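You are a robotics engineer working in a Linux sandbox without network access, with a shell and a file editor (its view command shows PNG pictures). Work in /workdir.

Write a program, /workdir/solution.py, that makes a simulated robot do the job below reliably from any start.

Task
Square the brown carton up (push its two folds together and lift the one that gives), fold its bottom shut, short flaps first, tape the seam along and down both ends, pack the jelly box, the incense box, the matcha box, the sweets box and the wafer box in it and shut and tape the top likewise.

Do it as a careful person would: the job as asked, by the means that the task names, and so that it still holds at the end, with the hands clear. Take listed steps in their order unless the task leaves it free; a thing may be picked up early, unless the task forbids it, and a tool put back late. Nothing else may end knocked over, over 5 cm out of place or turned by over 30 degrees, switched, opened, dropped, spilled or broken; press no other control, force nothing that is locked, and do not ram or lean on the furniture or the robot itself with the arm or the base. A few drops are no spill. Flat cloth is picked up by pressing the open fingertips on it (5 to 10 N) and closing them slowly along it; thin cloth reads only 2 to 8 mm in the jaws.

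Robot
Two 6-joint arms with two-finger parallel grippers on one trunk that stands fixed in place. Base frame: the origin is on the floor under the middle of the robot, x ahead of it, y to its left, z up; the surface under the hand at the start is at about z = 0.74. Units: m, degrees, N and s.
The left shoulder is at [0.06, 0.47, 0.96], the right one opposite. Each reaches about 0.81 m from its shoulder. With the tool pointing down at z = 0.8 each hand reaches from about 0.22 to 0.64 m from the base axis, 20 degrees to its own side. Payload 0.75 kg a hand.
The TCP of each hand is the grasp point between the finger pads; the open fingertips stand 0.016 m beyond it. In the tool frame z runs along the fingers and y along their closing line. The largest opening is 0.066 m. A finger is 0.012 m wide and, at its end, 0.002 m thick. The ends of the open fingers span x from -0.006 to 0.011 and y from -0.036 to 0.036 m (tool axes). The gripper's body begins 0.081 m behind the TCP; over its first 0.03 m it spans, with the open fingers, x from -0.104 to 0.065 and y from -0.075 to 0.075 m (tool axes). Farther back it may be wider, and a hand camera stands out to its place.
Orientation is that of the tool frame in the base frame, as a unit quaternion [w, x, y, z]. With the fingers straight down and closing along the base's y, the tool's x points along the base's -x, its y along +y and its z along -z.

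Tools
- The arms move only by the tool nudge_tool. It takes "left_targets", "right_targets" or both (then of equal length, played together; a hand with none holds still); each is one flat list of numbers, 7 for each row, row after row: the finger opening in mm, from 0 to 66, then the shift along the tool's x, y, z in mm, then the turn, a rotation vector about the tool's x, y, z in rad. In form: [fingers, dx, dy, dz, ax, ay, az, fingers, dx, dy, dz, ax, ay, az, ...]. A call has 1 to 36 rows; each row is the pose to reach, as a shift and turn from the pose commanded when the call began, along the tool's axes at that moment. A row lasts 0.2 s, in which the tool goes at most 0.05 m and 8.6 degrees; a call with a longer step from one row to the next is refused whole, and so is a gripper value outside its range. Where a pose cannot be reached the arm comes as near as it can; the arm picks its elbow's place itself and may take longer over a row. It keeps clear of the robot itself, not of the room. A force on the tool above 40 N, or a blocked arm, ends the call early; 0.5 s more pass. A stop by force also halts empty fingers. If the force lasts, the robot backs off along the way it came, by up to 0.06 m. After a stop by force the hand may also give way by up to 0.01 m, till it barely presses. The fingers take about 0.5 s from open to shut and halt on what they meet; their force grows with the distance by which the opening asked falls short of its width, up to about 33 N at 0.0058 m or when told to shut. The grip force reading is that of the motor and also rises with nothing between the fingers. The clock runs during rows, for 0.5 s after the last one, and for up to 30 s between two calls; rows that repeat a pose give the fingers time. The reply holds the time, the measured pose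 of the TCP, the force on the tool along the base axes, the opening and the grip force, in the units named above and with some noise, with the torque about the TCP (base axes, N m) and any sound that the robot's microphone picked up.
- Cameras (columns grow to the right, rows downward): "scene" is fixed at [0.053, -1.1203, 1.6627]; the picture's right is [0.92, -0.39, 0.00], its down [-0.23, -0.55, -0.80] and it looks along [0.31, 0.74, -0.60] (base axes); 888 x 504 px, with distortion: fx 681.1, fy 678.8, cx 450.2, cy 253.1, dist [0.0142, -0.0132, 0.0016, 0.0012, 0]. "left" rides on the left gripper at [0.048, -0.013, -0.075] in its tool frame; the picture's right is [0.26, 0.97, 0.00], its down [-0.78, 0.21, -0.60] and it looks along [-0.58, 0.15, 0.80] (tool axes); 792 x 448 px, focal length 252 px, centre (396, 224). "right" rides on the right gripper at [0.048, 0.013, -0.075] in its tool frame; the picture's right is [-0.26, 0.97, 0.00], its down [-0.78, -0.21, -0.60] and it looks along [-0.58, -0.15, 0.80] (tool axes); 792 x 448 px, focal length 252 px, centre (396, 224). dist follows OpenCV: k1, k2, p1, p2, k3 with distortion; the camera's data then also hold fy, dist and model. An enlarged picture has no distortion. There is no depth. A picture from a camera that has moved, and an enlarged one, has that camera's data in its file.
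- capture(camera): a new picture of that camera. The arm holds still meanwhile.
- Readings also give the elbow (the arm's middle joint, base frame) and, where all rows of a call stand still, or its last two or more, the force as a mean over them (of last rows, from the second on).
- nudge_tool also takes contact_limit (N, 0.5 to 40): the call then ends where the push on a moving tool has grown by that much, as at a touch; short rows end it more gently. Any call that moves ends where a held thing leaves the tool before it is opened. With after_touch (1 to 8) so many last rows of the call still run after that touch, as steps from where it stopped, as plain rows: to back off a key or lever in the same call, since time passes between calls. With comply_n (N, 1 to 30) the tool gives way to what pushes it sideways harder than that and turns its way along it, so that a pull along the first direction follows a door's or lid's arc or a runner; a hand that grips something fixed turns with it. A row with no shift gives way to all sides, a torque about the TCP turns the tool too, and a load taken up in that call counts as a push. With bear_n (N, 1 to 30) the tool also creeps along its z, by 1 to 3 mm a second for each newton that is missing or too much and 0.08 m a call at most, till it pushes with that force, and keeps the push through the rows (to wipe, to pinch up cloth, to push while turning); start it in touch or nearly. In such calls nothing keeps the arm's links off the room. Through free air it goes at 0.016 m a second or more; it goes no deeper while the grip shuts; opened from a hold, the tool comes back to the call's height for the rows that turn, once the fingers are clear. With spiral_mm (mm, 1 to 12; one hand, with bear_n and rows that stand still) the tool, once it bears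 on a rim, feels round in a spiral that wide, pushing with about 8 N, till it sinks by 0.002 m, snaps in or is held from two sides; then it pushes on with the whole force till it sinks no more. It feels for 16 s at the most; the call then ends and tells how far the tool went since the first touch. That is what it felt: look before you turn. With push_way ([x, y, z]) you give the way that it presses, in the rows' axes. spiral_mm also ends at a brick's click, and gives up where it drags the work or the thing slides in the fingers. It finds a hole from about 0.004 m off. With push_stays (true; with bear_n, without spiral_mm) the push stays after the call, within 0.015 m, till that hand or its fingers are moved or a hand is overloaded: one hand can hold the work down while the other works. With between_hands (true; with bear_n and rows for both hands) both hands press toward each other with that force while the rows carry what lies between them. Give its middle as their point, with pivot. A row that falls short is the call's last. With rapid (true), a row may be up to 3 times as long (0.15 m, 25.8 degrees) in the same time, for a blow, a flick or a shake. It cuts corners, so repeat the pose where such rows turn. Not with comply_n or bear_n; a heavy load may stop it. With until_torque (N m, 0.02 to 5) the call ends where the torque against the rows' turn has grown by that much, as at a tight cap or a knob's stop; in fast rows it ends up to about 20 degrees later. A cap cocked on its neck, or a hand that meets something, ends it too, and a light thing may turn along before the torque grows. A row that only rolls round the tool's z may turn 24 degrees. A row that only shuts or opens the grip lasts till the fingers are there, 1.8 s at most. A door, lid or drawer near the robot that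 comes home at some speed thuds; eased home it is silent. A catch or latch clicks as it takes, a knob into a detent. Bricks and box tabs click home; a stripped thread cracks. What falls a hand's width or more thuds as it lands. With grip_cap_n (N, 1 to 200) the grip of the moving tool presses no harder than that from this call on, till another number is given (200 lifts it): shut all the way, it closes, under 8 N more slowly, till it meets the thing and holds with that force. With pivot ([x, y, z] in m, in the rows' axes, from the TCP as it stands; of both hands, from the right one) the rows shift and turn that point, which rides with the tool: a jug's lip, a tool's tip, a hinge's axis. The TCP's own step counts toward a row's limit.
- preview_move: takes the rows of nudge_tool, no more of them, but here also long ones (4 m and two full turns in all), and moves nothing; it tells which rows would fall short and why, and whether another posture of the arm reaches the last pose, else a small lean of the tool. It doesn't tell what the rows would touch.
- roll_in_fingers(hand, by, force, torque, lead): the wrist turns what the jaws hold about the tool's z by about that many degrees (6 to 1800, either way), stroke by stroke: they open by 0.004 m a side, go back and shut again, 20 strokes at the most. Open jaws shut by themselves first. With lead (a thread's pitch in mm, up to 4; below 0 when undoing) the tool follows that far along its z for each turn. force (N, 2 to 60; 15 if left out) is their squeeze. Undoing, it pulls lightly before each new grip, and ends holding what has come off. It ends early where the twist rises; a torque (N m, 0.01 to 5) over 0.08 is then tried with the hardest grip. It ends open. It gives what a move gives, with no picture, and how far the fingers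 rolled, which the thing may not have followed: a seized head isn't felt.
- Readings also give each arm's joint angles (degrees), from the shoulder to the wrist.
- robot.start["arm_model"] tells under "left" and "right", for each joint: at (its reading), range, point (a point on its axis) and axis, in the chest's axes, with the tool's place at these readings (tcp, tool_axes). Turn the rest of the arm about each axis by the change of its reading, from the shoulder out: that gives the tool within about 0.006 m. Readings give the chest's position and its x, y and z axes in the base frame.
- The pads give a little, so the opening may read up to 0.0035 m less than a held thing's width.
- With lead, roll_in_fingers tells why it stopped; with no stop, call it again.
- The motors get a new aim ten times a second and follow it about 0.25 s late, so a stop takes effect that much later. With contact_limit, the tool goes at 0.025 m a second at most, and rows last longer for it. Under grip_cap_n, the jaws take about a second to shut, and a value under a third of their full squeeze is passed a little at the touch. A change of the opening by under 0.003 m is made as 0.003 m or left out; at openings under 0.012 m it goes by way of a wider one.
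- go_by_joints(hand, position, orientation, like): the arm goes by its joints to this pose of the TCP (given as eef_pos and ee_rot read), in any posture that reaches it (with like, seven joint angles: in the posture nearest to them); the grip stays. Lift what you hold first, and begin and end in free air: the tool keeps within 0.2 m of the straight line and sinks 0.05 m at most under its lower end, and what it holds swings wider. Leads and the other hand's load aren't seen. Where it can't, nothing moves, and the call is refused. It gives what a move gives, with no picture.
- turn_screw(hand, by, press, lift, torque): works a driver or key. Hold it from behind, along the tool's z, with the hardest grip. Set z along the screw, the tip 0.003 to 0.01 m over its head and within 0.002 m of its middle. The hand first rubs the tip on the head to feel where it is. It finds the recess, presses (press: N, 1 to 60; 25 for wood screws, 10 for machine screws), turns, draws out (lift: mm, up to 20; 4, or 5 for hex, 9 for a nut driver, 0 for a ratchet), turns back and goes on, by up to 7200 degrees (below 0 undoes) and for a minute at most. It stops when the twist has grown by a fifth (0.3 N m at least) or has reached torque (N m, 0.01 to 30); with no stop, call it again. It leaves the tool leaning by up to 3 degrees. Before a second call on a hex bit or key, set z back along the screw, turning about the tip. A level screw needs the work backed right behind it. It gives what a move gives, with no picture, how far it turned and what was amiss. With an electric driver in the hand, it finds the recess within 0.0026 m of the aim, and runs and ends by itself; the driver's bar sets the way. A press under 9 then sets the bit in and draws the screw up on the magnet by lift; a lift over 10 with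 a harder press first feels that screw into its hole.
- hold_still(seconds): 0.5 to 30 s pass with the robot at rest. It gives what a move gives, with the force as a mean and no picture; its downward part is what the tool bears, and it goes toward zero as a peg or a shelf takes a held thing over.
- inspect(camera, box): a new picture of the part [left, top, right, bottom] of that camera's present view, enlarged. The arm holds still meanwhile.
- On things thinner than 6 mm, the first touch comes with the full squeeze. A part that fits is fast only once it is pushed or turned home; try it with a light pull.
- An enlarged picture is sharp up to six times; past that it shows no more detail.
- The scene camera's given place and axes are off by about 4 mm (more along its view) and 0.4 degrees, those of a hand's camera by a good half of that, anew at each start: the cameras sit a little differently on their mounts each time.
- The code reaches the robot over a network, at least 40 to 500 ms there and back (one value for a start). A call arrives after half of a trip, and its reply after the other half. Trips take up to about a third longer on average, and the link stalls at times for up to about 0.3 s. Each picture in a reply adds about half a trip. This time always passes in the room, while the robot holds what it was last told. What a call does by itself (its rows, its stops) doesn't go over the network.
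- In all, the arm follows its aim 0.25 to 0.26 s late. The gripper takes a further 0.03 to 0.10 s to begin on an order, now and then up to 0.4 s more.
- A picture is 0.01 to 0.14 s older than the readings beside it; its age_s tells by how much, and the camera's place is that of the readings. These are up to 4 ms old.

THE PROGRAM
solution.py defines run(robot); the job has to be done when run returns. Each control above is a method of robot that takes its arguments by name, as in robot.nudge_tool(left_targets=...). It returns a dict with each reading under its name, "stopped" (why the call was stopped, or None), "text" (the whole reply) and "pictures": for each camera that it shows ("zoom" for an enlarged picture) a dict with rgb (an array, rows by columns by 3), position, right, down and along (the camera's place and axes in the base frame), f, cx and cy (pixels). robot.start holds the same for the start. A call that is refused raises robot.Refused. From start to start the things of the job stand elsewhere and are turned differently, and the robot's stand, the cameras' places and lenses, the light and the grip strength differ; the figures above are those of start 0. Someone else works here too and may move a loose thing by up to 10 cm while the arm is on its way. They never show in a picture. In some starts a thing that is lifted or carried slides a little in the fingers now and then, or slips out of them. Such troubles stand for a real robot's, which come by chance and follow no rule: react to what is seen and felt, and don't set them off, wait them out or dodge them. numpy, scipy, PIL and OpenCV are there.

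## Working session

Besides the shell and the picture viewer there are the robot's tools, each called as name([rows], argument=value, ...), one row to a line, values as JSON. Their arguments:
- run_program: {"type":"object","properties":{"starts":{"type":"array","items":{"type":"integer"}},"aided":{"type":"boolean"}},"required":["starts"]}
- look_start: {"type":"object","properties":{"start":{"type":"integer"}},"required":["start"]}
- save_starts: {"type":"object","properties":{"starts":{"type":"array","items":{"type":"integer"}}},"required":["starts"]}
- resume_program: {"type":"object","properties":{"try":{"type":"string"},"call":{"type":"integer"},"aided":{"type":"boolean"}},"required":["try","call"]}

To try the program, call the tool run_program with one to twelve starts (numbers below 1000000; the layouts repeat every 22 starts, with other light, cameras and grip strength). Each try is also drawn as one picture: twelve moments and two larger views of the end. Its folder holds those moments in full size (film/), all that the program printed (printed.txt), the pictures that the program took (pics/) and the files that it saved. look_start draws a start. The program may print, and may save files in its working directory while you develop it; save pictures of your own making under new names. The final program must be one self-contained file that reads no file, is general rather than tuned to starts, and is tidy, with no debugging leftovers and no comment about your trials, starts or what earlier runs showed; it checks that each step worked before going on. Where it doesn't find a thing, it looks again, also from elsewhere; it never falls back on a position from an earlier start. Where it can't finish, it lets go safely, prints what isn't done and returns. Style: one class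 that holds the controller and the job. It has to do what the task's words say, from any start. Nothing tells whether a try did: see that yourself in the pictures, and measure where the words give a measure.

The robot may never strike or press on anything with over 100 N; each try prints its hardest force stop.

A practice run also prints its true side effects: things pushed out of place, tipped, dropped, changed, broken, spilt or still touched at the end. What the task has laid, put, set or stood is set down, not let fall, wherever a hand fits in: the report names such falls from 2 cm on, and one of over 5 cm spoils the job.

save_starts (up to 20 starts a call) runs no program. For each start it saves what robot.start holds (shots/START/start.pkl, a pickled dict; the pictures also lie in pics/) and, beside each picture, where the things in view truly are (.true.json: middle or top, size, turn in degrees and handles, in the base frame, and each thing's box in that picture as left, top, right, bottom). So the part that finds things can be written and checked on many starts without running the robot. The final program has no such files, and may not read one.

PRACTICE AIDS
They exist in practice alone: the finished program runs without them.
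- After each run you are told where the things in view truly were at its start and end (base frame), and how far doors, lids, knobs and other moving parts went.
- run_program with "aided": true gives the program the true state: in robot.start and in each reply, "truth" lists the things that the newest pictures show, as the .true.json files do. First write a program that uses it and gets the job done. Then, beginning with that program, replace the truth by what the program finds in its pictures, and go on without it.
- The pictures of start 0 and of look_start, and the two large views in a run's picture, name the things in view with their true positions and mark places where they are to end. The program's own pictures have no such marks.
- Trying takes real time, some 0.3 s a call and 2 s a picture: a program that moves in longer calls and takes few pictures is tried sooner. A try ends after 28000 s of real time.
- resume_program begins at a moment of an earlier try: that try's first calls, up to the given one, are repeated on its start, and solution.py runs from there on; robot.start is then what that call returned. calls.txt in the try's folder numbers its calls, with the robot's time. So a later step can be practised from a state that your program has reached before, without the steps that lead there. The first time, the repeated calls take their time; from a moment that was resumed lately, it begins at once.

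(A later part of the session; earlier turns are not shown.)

```bash
cd /workdir && wc -l src/*.py
```

```text
   375 src/a_geometry.py
   304 src/a_vision.py
   406 src/b_control.py
   141 src/c_calibrate.py
   258 src/e_boxes.py
   183 src/f_square.py
   218 src/g_fold.py
   173 src/h_tape.py
   181 src/i_pack.py
    46 src/z_job.py
  2285 total
```

```bash
cd /workdir && cat src/e_boxes.py
```

```text
    # ------------------------------------------------------------ the boxes on the table

    def note_box(self, name, size, values, base=TABLE):
        self.boxes[name] = SimpleNamespace(size=size, values=values, base=base,
                                           frame=level(*values, base + size[2] / 2))
        self.things[name] = [part(self.boxes[name].frame, size)]

    def spot_box(self, name, views, guess, reach, base=TABLE, sizes=None):
        """Note where the views show a box, flat or on its side, and tell whether they do."""
        length, width, height = BOXES[name]
        others, options = self.obstacles(name, 'room'), []
        for size in sizes or ((length, width, height), (length, height, width)):
            model = functools.partial(lying_box, name, size, base=base)
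            found = locate(model, guess, reach, views, others)
            apart = distance(outline_points(model(found.values), 3), others) > -0.008
            least_score, least_tried = (0.3, 25) if base == TABLE else (0.1, 18)
            if found.score > least_score and found.tried > least_tried and found.share > 0.55 and apart:
                options.append((found.share - 0.15 * (size[2] > size[1]), size, found.values))
                if found.share > 0.8:
                    break
        if options:
            self.note_box(name, *max(options, key=lambda option: option[0])[1:], base)
        return bool(options)

    def find_boxes(self, *names):
        """Search the table for these boxes, from one place after another."""
        missing = list(names)
        self.go_home(*HANDS, posture=ASIDE)
        for name in names:
            self.things.pop(name, None)
        targets = [vec(x, y, TABLE) for x, y in ((0.45, 0.08), (0.55, -0.1), (0.33, 0.1), (0.55, 0.2))]
        for view in self.overviews(*targets):
            for name in tuple(missing):
                if self.spot_box(name, [view], vec(0.48, 0, 0), (0.28, 0.42, 90)):
                    missing.remove(name)
            if not missing:
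                return
        raise RuntimeError(f'the {missing[0]} box was not found')

    def review_boxes(self, hand, name):
        """Look at a box and its neighbours from close by, and tell whether it was still there."""
        view, place = self.picture(hand), self.boxes[name].values
        for other, box in list(self.boxes.items()):
            if other != name and other in self.things and norm((box.values - place)[:2]) < 0.13:
                self.spot_box(other, [view], box.values, (0.012, 0.012, 0), box.base, [box.size])
        there = self.spot_box(name, [view], place, (0.036, 0.036, 30))
        if not there:
            self.find_boxes(name)
        return there

    @staticmethod
    def box_grips():
        """Tool poses that take a box by its long sides, in its frame, the plainest first."""
        leans = sorted(itertools.product((0, 12, -12, 24, -24, 35, 45), (0, 5, -5)),
                       key=lambda lean: abs(lean[0]) + 6 * abs(lean[1]))
        return [tips_at(0.002 * Z, about_z(turn) @ spin(roll * X) @ leaning(X, tilt), 0.012)
                for tilt, roll in leans for turn in (0, 180)]

    @staticmethod
    def box_way(tool):
        """The way to a tool pose at a box, from where the camera sees it well."""
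        return [shifted(tool, 0.09 * unit(0.5 * Z - tool[:3, 2])), tool]

    def jaws_for(self, name):
        return min(self.boxes[name].size[1] + 0.016, WIDE)

    def can_hold(self, hand, name, values, grip):
        """Whether the hand can come to a box that lies at x, y, yaw and lift it."""
        tool = level(*values, self.boxes[name].frame[2, 3]) @ grip
        return self.is_open(hand, self.box_way(tool) + [shifted(tool, 0.07 * Z)],
                            self.jaws_for(name), (name,))

    def is_vacant(self, name, values):
        shape = lying_box(name, self.boxes[name].size, values)
        return distance(outline_points(shape, 5), self.obstacles(name)) > 0.01

    def plan_shift(self, name, hands, places):
        """A hand, a grip and one of the places, so that the box can be carried there."""
        for hand in hands:
            held = list(itertools.islice((grip for grip in self.box_grips() if self.can_hold(
                hand, name, self.boxes[name].values, grip)), 8))
            for grip, place, turn in itertools.product(held, places, (0, 180)):
                if self.can_hold(hand, name, place + (0, 0, turn), grip):
                    return functools.partial(self.shift_box, name, hand, grip, place + (0, 0, turn))
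        return None

    def plan_direct(self, name):
        return self.is_vacant(name, SLOTS[name]) and self.plan_shift(name, ['left'], [SLOTS[name]])

    def plan_relay(self, name):
        """Carry a box to a free place at which the left hand takes it from straight above."""
        if self.boxes[name].values[1] < 0.12 and not self.is_vacant(name, SLOTS[name]):
            return None
        stops = [vec(x, y, yaw) for x, y in ((0.35, 0.02), (0.39, 0.03), (0.32, -0.01), (0.33, 0.06),
                                             (0.42, 0.06), (0.38, 0.09), (0.46, 0.09))
                 for yaw in (-50, 55, 0, 90, 25, -25)]
        return self.plan_shift(name, HANDS, [
            stop for stop in stops if self.is_vacant(name, stop)
            and any(self.can_hold('left', name, stop, grip) for grip in self.box_grips()[:2])])

    def plan_tug(self, name):
        """Pinch a far box near its end, askew if need be, and pull it closer along the table."""
        box = self.boxes[name]
        for skew, (tilt, roll), hand, turn in itertools.product(
                (0, 12, -12, 22, -22), ((35, 0), (45, 0), (52, 0), (35, 10), (35, -10), (45, 8), (45, -8)),
                HANDS, (0, 180)):
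            grip = pose((0, 0, 0), about_z(turn)) @ tips_at(
                vec(0.016 - box.size[0] / 2, 0, 0.002), about_z(skew) @ spin(roll * X) @ leaning(-X, tilt), 0.012)
            inward = (SHOULDER[hand] - box.frame[:3, 3]) * (1, 1, 0)
            if norm(inward) > 0.6 and self.can_hold(hand, name, box.values, grip):
                pulls = [length * heading(bearing(inward) + aside)
                         for length in (0.09, 0.06, 0.03) for aside in (0, 30, -30, 55, -55)]
                pulls = [pull for pull in pulls if self.is_vacant(name, box.values + pull)
                         and self.can_hold(hand, name, box.values + pull, grip)]
                good = (pull for pull in pulls if any(self.can_hold(hand, name, box.values + pull, plain)
                                                      for plain in self.box_grips()))
                if pulls:
                    return functools.partial(self.tug_box, name, hand, grip, next(good, pulls[0]))
        return None

    def swept(self, name, way):
        """The places through which shut fingers push a box along their way."""
        values, size = self.boxes[name].values.copy(), vec(*self.boxes[name].size)
        fingers = lattice((16, -3, 9, -2.5, 2.5), (-58, -29, 29, -33, 33), (2, 2, 30))
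        for tool in way:
            for _ in range(2):
                points = apply(inverse(level(*values)) @ tool, fingers)
                points = points[points[:, 2] < size[2]]
                depths = size[:2] / 2 - np.abs(points[:, :2])
                k = depths.min(1).argmax()
                if depths[k].min() > 0:
                    push = np.eye(3)[depths[k].argmin()] * -np.sign(points[k])
                    lever, inertia = cross(points[k], push)[2], size[:2] @ size[:2] / 7
                    slide = depths[k].min() / (1 + lever ** 2 / inertia)
                    values += vec(*(about_z(values[2]) @ push * slide)[:2],
                                  math.degrees(slide * lever / inertia))
            yield values.copy()

    def plan_sweep(self, name):
        """Nudge a box from the side, so that it lies better for one of the hands."""
        def remoteness(values):
            return min(max(norm((values + 0.13 * end * heading(values[2]) - SHOULDER[hand])[:2]),
                           3 * norm((values - SHOULDER[hand])[:2]) - 1.54) + 0.015 * (hand == 'right')
                       for hand in HANDS for end in (1, -1))

        box, others, options = self.boxes[name], self.obstacles(name), []
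        for hand, side, (tilt, hook), deeper in itertools.product(
                HANDS, (1, -1), ((34, 0), (46, 0), (40, 20), (52, 20)), np.arange(-0.04, 0.035, 0.01)):
            out = bearing(box.frame[:3, 3] - SHOULDER[hand])
            middle = tips_at(vec(*box.values[:2], TABLE + 0.018) + deeper * heading(out),
                             leaning(-heading(out + side * hook), tilt))
            if not self.postures(hand, middle):
                continue
            way = [shifted(middle, along * heading(out + side * (90 + hook / 2)))
                   for along in np.arange(-0.09, 0.08, 0.003)]
            places = list(self.swept(name, way))
            first = max(0, sum((place == box.values).all() for place in places) - 5)
            for last in range(first + 8, len(way), 2):
                if distance(outline_points(lying_box(name, box.size, places[last]), 3), others) < 0.003:
                    break
                options.append((remoteness(places[last]) + 0.0003 * (last - first), hand, places[last],
                                [shifted(way[first], 0.06 * Z), way[first], way[last], way[last - 4],
                                 shifted(way[last - 4], 0.06 * Z)]))
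        for cost, hand, place, way in sorted(options, key=lambda option: option[0]):
            if cost < remoteness(box.values) and self.is_open(hand, way, 0, (name,)):
                return functools.partial(self.sweep_box, name, hand, way, place)
        return None

    def is_unmoved(self, hand, name):
        """Look at a box, and tell whether it lies where it was thought to."""
        before = self.boxes[name].frame
        self.look(hand, before[:3, 3], bearing(before[:3, 3] - SHOULDER[hand]), 50, 0.25, 0.6)
        return self.review_boxes(hand, name) and steps(before, self.boxes[name].frame, 0.007, 6) == 1

    def sweep_box(self, name, hand, way, place):
        self.go_home(OTHER[hand])
        if self.is_unmoved(hand, name):
            self.enter({hand: way}, 0)
            self.move(hand, *way[1:], speed=0.06)
            self.note_box(name, self.boxes[name].size, place)
            self.is_unmoved(hand, name)

    def take_box(self, hand, name, grip):
        """Grip a box unless it has moved. A steep hand looks at it on the way down."""
        self.go_home(OTHER[hand])
        steep, planned = grip[2, 2] < -cos(30), self.boxes[name].frame
        if not steep and not self.is_unmoved(hand, name):
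            return False
        way = self.box_way(self.boxes[name].frame @ grip)
        self.enter({hand: way + [shifted(way[-1], 0.07 * Z)]}, self.jaws_for(name))
        for station in (1, 3):
            if steep and not (self.review_boxes(hand, name)
                              and steps(planned, self.boxes[name].frame, 0.012, 9) == 1):
                return False
            self.move(hand, between(*self.box_way(self.boxes[name].frame @ grip), 4)[station],
                      speed=0.08, hold=1)
        self.grip(hand, 0, grip_cap_n=8)
        self.check_hold(hand, name)
        del self.things[name]
        self.arms[hand].load = [part(inverse(grip), self.boxes[name].size)]
        return True

    def check_hold(self, hand, name):
        if not -0.008 < self.read_opening(hand) - self.boxes[name].size[1] < 0.008:
            raise RuntimeError(f'the {name} box is not in the fingers')

    def leave_box(self, hand, name, place):
        self.arms[hand].load = []
        self.note_box(name, self.boxes[name].size, place)
        self.grip(hand, self.jaws_for(name), grip_cap_n=200)
        self.move(hand, self.box_way(self.aim(hand))[0])
        if self.aim(hand)[2, 2] < -cos(30):
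            self.review_boxes(hand, name)
        else:
            self.is_unmoved(hand, name)

    def shift_box(self, name, hand, grip, place):
        if self.take_box(hand, name, grip):
            tool = level(*place, self.boxes[name].frame[2, 3]) @ grip
            self.shift(hand, 0.07 * Z, speed=0.1)
            self.enter({hand: [shifted(tool, 0.07 * Z), tool, self.box_way(tool)[0]]})
            self.check_hold(hand, name)
            self.move(hand, tool, speed=0.07, hold=1)
            self.leave_box(hand, name, place)

    def tug_box(self, name, hand, grip, pull):
        if self.take_box(hand, name, grip):
            self.shift(hand, pull, speed=0.05)
            self.leave_box(hand, name, self.boxes[name].values + pull)

    def is_parked(self, name):
        miss = self.boxes[name].values - SLOTS[name]
        return abs(miss[0]) < 0.007 and abs(miss[1]) < 0.02 and abs(wrap(miss[2], 180)) < 8

    def park_boxes(self, chosen=BOXES):
        """Set the boxes side by side, out of the carton's way and within easy reach."""
        planners = self.plan_direct, self.plan_relay, self.plan_tug, self.plan_sweep
        failures = collections.Counter()
        for _ in range(30):
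            names = sorted((name for name in chosen if not self.is_parked(name)),
                           key=lambda name: norm(self.boxes[name].frame[:3, 3] - SHOULDER['left']))
            if not names:
                return
            for choice in sorted(itertools.product(planners, names), key=lambda c: failures[c] // 2):
                step = choice[0](choice[1])
                if step:
                    break
            else:
                raise RuntimeError(f'the {names[0]} box cannot be reached')
            before = self.boxes[choice[1]].frame
            try:
                step()
            except RuntimeError as trouble:
                self.recover(trouble)
                self.find_boxes(*names)
            failures[choice] += steps(before, self.boxes[choice[1]].frame, 0.012, 9) == 1
        raise RuntimeError('the boxes could not be set aside')
```

```bash
cd /workdir && cat src/a_geometry.py
```

```text
"""Square up a carton, shut and tape its bottom, pack five boxes, shut and tape its top.

Lengths are in metres and angles in degrees. A pose is a 4 x 4 matrix in the base frame.
"""
import collections
import contextlib
import functools
import heapq
import itertools
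import math
import re
from types import SimpleNamespace

import cv2
import numpy as np
from scipy.ndimage import gaussian_filter1d
from scipy.optimize import least_squares
from scipy.spatial import cKDTree
from scipy.spatial.transform import Rotation

X, Y, Z = np.eye(3)
TABLE = 0.74


# ---------------------------------------------------------------- geometry

def vec(*values):
    return np.array(values, float)


def norm(v):
    return math.sqrt(np.dot(v, v))


def unit(v):
    return v / norm(v)


def cross(a, b):
    return vec(a[1] * b[2] - a[2] * b[1], a[2] * b[0] - a[0] * b[2], a[0] * b[1] - a[1] * b[0])


def sin(angle):
    return math.sin(math.radians(angle))


def cos(angle):
    return math.cos(math.radians(angle))


def wrap(angle, period=360):
    return (angle + period / 2) % period - period / 2


def heading(angle):
    return vec(cos(angle), sin(angle), 0)


def bearing(v):
    return math.degrees(math.atan2(v[1], v[0]))


def spin(rotation_vector):
    return cv2.Rodrigues(np.radians(rotation_vector))[0]


def spin_of(rotation):
    return np.degrees(cv2.Rodrigues(np.ascontiguousarray(rotation))[0].ravel())


def about_y(angle):
    c, s = cos(angle), sin(angle)
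    return np.array([[c, 0, s], [0, 1, 0], [-s, 0, c]])


def about_z(angle):
    c, s = cos(angle), sin(angle)
    return np.array([[c, -s, 0], [s, c, 0], [0, 0, 1]])


def axes(z, x):
    """The rotation with this z axis whose x axis is nearest to the given one."""
    z = unit(z)
    x = unit(x - z * (x @ z))
    return np.array([x, cross(z, x), z]).T


def leaning(side, tilt):
    """Fingers down, with the hand tilted toward the level direction on which its camera is."""
    return axes(-Z * cos(tilt) - side * sin(tilt), side * cos(tilt) - Z * sin(tilt))


def pose(position, rotation=np.eye(3)):
    result = np.eye(4)
    result[:3, :3], result[:3, 3] = rotation, position
    return result


def level(x, y, yaw, z=TABLE):
    return pose((x, y, z), about_z(yaw))


def inverse(frame):
    return pose(-frame[:3, 3] @ frame[:3, :3], frame[:3, :3].T)


def apply(frame, points):
    return points @ frame[:3, :3].T + frame[:3, 3]


def shifted(frame, shift):
    return pose(frame[:3, 3] + shift, frame[:3, :3])


def tips_at(point, rotation, beyond=0.014):
    """The tool pose that has the finger tips at this point."""
    return pose(point - rotation[:, 2] * beyond, rotation)


def offset(a, b):
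    """The shift and the turn from pose a to pose b, along the axes of a."""
    return (b[:3, 3] - a[:3, 3]) @ a[:3, :3], spin_of(a[:3, :3].T @ b[:3, :3])


def between(a, b, count):
    """So many evenly spaced poses after a, ending with b."""
    shift, turn = offset(a, b)
    return [a @ pose(shift * k / count, spin(turn * k / count)) for k in range(1, count + 1)]


def steps(a, b, shift_step, turn_step):
    shift, turn = offset(a, b)
    return max(1, math.ceil(max(norm(shift) / shift_step, norm(turn) / turn_step) - 1e-6))


def filled(way):
    """The way with poses put in, so that they lie close together."""
    return way[:1] + [tool for a, b in zip(way, way[1:])
                      for tool in between(a, b, steps(a, b, 0.02, 7))]


# ---------------------------------------------------------------- the arms

HANDS = ('left', 'right')
OTHER = {'left': 'right', 'right': 'left'}
SIDE = {'left': -1, 'right': 1}
SHOULDER = {'left': vec(0.06, 0.47, 0.96), 'right': vec(0.06, -0.47, 0.96)}
UPPER_ARM, FOREARM, HAND_LENGTH = vec(0.0596, 0, 0.3), 0.3, 0.1998
LOWER_LIMITS = vec(-175, -104, 2, -178, -105, -178)
UPPER_LIMITS = vec(175, 70, 178, 178, 126, 178)
JOINT_FRICTION = vec(0.13, 0.8, 0.38, 0.12, 0.18, 0.2)
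HOME = vec(0, -25, 115, 0, 85, 0)
ASIDE = vec(70, -25, 115, 0, 85, 0)
WIDE = 0.066
HAND_POINTS = np.array([(x, side * y, z) for side in (1, -1) for x, y, z in (
    (0, 36, 16), (-104, 26, -95), (-104, 26, -130), (22, 75, -78), (-22, 75, -110), (65, 27, -80),
    (-35, 35, -220), (35, 35, -220))]) / 1000


def links(hand, joints):
    """The frames of the upper arm, the forearm and the tool."""
    side = SIDE[hand]
    upper = about_z(side * joints[0]) @ about_y(joints[1])
    fore = upper @ about_y(joints[2])
    tool = fore @ about_z(side * joints[3]) @ about_y(joints[4]) @ about_z(side * joints[5])
    elbow = SHOULDER[hand] + upper @ UPPER_ARM
    tcp = elbow + fore[:, 2] * FOREARM + tool[:, 2] * HAND_LENGTH
    return pose(SHOULDER[hand], upper), pose(elbow, fore), pose(tcp, tool)


def solve(hand, tool):
    """Both postures of the wrist for a tool pose, or none if it is too far away."""
    side, upper = SIDE[hand], norm(UPPER_ARM)
    wrist = tool[:3, 3] - tool[:3, 2] * HAND_LENGTH - SHOULDER[hand]
    c = (wrist @ wrist - upper ** 2 - FOREARM ** 2) / (2 * upper * FOREARM)
    if abs(c) > 1:
        return []
    bend, crank = math.degrees(math.acos(c)), bearing(UPPER_ARM[::-2])
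    waist = bearing(wrist)
    shoulder = (bearing((wrist[2], norm(wrist[:2]))) - crank
                - bearing((upper + FOREARM * c, FOREARM * sin(bend))))
    m = (about_z(waist) @ about_y(shoulder + bend + crank)).T @ tool[:3, :3]
    roll, pitch = bearing(m[:2, 2]), bearing((m[2, 2], norm(m[:2, 2])))
    twist = bearing((-m[2, 0], m[2, 1]))
    return [vec(side * waist, shoulder, bend + crank, wrap(side * roll + half), sign * pitch,
                wrap(side * twist + half)) for sign, half in ((1, 0), (-1, 180))]


def slack(hand, joints):
    """How far a posture is from the joints' ends and the robot's body; 2 mm count as a degree."""
    x, y, z = apply(links(hand, joints)[2], HAND_POINTS).T
    radius = np.hypot(x - SHOULDER[hand][0], y - SHOULDER[hand][1])
    room = min(np.maximum(x - 0.18, z - 0.842).min(), np.maximum(radius - 0.12, z - 1.0).min(),
               radius[-4:].mean() - 0.13)
    return min((joints - LOWER_LIMITS).min(), (UPPER_LIMITS - joints).min(), joints[2] - 25,
               172 - joints[2], room * 500)


def sag(hand, joints):
    """How far each joint gives under the arm's own weight."""
    upper, fore, tool = (frame[:3, :3] for frame in links(hand, joints))
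    side, weight = SIDE[hand], tool[:, 2] - 0.17 * tool[:, 0]
    loads = ((upper[:, 1], 0.2 * weight + 0.65 * fore[:, 2] + 0.95 * upper @ unit(UPPER_ARM)),
             (upper[:, 1], 0.1 * weight + 0.38 * fore[:, 2]),
             (side * fore[:, 2], 0.43 * weight),
             (fore @ about_z(side * joints[3])[:, 1], 0.22 * weight),
             (side * tool[:, 2], 0.3 * weight))
    return vec(0, *(cross(lever, -Z) @ axis for axis, lever in loads))


def lattice(near, far, counts):
    """Points that fill the solid between two rectangles (z, x0, x1, y0, y1), given in mm."""
    layers = np.linspace(near, far, counts[2]) / 1000
    return np.array([(x, y, z) for z, x0, x1, y0, y1 in layers
                     for x in np.linspace(x0, x1, counts[0])
                     for y in np.linspace(y0, y1, counts[1])])


@functools.lru_cache(None)
def hand_hulls(hand, opening):
    """The convex pieces of a hand in its tool frame: fingers, rail, bracket, camera, wrist."""
    gap, camera = opening * 500, 13 * SIDE[hand]
    finger = lattice((16, -3, 9, gap, gap + 2.5), (-58, -29, 29, gap + 7, gap + 33), (2, 2, 8))
    root = lattice((-58, -29, 29, gap + 7, gap + 33), (-80, -29, 29, gap + 7, gap + 41), (2, 2, 2))
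    return [finger, finger * (1, -1, 1), root, root * (1, -1, 1),
            lattice((-78, -22, 22, -75, 75), (-110, -22, 22, -75, 75), (2, 7, 2)),
            lattice((-95, -104, -20, -26, 26), (-130, -104, -20, -26, 26), (4, 2, 2)),
            lattice((-72, 42, 65, camera - 14, camera + 14), (-110, 20, 65, -27, 27), (2, 2, 2)),
            lattice((-110, -35, 35, -35, 35), (-220, -35, 35, -35, 35), (2, 2, 4))]


UPPER_ARM_HULL = lattice((0, -35, 35, -45, 45), (330, -35, 90, -45, 45), (2, 2, 8))
FOREARM_HULL = lattice((0, -35, 35, -45, 45), (300, -30, 30, -35, 35), (2, 2, 8))


# ---------------------------------------------------------------- the things
# A shape is a list of parts. A part is a block, or a disc if it is round, around its pose.

def part(frame, size, colour=None, round_=False):
    return SimpleNamespace(pose=frame, size=tuple(size), colour=colour, round=round_)


def placed(frame, shape):
    return [part(frame @ p.pose, p.size, p.colour, p.round) for p in shape]


def outline_points(shape, count=2):
    grid = np.array(list(itertools.product(np.linspace(-0.5, 0.5, count), repeat=3)))
    return np.concatenate([apply(p.pose, grid * p.size) for p in shape])


def envelope(frame, shape):
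    """The smallest block along the axes of the frame that holds the shape."""
    points = apply(inverse(frame), outline_points(shape))
    low, high = points.min(0), points.max(0)
    return part(frame @ pose((low + high) / 2), high - low)


def distance(points, shape):
    """How far the nearest of the points is outside the shape."""
    return min((float((np.abs(apply(inverse(p.pose), points)) - np.divide(p.size, 2)).max(1).min())
                for p in shape), default=1.0)


LENGTH, WIDTH, BOARD, FLAP = 0.22, 0.15, 0.0035, 0.076
LONG_HINGE, SHORT_HINGE = 0.0505, 0.0465
FLAT, FOLDED = 2.0, 35.0
CORNERS = (FLAT, 20, 35, 50, 65, 80, 90, 100)
ON_FLAPS, UPRIGHT = TABLE + LONG_HINGE + FLAP, TABLE + 0.0525
BENCH = {ON_FLAPS: vec(0.36, -0.04, -90), UPRIGHT: vec(0.353, -0.002, -90)}
FLAPS = ('near', 'right', 'far', 'left')


def carton_shape(corner=90.0, flaps=(0,) * 8):
    """The carton around its middle: x along it, z toward the first four flaps.

    The walls go round from the one at -y; corner is the angle between the first two.
    A flap's angle is 0 when it goes straight on from its wall and 90 when it is shut.
    """
    slant = heading(corner) * WIDTH / 2
    folds = [a * X * LENGTH / 2 + b * slant for a, b in ((-1, -1), (1, -1), (1, 1), (-1, 1))]
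    walls, lids = [], [[], []]
    for k in range(4):
        start, end = folds[k], folds[(k + 1) % 4]
        along, length = unit(end - start), norm(end - start)
        inward, hinge = cross(Z, along), SHORT_HINGE if k % 2 else LONG_HINGE
        middle = (start + end) / 2
        walls.append(part(pose(middle - inward * BOARD / 2, axes(inward, along)),
                          (length, 2 * hinge, BOARD), 'carton'))
        for end_index, up in enumerate((Z, -Z)):
            angle = flaps[4 * end_index + k]
            out, face = up * cos(angle) + inward * sin(angle), inward * cos(angle) - up * sin(angle)
            centre = middle + up * hinge + out * FLAP / 2 - face * BOARD / 2
            lids[end_index].append(part(pose(centre, axes(face, along)),
                                        (length - 0.007, FLAP, BOARD), 'carton'))
    return walls + lids[0] + lids[1]


def lying(x, y, yaw, corner):
    """The carton's frame when it lies on its first wall, whose middle is at x, y."""
    slant = heading(corner) * WIDTH / 2
    return level(x, y, yaw) @ pose((slant[0], 0, slant[1] + BOARD), axes(-Y, X))


def lying_carton(values):
    """The lying carton for x, y, yaw and, unless it is flat, its corner angle."""
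    corner = values[3] if len(values) > 3 else FLAT
    return placed(lying(*values[:3], corner), carton_shape(corner))


def standing_carton(height, values):
    """The standing carton for x, y, yaw, its corner angle and the angles of its upper flaps."""
    lower = (0 if height == ON_FLAPS else 90,) * 4
    return placed(level(*values[:3], height), carton_shape(values[3], (*values[4:], *lower)))


BOXES = {'jelly': (0.110, 0.042, 0.032), 'incense': (0.100, 0.038, 0.028),
         'matcha': (0.075, 0.050, 0.038), 'sweets': (0.070, 0.048, 0.032),
         'wafer': (0.085, 0.050, 0.036)}
SLOTS = {name: vec(0.298 + 0.068 * k, 0.21, 90)
         for k, name in enumerate(('sweets', 'jelly', 'matcha', 'incense', 'wafer'))}

# For each box, how far along the carton it ends up, and how high above the floor.
PACKING = {'wafer': (-0.085, 0), 'matcha': (0.085, 0), 'jelly': (0.027, 0), 'incense': (-0.027, 0),
           'sweets': (0, 0.031)}
FLOOR = TABLE + 0.0085


def box_shape(name, size):
    """A box around its middle, with its label round the middle of its length."""
    return [part(pose(X * size[0] * place), (size[0] * share, *size[1:]), colour) for
            place, share, colour in ((0, 0.62, 'label'), (-0.405, 0.19, name), (0.405, 0.19, name))]


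def lying_box(name, size, values, base=TABLE):
    return placed(level(*values, base + size[2] / 2), box_shape(name, size))


# The tape gun around the middle of its handle: x toward its nose, y toward its roll.
GUN_HEIGHT = 0.029
ROLLER = vec(0.235, -0.034, 0)
GUN = [part(pose((0.001, 0, 0)), (0.122, 0.02, 0.029), 'red'),
       part(pose((0.1296, 0.026, 0)), (0.107, 0.107, 0.05), 'tape', True),
       part(pose((0.1296, 0.026, 0)), (0.071, 0.071, 0.051), 'red', True)]
GUN_GRIP = pose((0.035, 0, -0.004), axes(X * cos(44) - Z * sin(44), Z))
GUN_IN_HAND = vec(-0.016, 0, -0.032, 37.5)
GUN_NOSE = [part(pose((0.2, -0.025, 0)), (0.095, 0.045, 0.056))]


# Where the roller is sent, in mm along the seam and above it, and how far the gun's nose dips.
# The path lies inside the carton by as much as the arm has to give to press the tape on.
TAPE_PATH = {
    'approach': ((150, 35, 75), (135, -50, 85)),
    'start': ((125, -50, 85), (87, -50, 85), (87, -30, 85)),
    'first end': ((87, -5, 85), (90, 5, 85), (98, 13, 85), (100, 23, 83), (92, 16, 81), (88, 2, 79),
                  (30, -2, 72)),
    'seam': ((-40, -8, 50), (-95, -14, 24), (-110, -18, 20), (-123, -16, 18)),
    'second end': ((-134, -3, 18), (-112, -1, 18), (-103, -3, 18), (-102, -30, 22)),
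    'finish': ((-102, -52, 25),),
    'leave': ((-135, -55, 25), (-175, -45, 35), (-175, 50, 45), (-100, 125, 45))}


def lying_gun(values):
    return placed(level(*values, TABLE + GUN_HEIGHT), GUN)


def held_gun(values):
    """The gun's frame in the tool's, for x, y, z and its pitch."""
    return pose(values[:3], about_y(values[3]) @ axes(X, Z))


def standing_card(values):
    """The instruction card, which leans back from its foot at x, y."""
    return [part(level(*values) @ pose((0, 0, 0), about_y(30)) @ pose((0.01, 0, 0.152)),
                 (0.02, 0.42, 0.304), 'label')]
```

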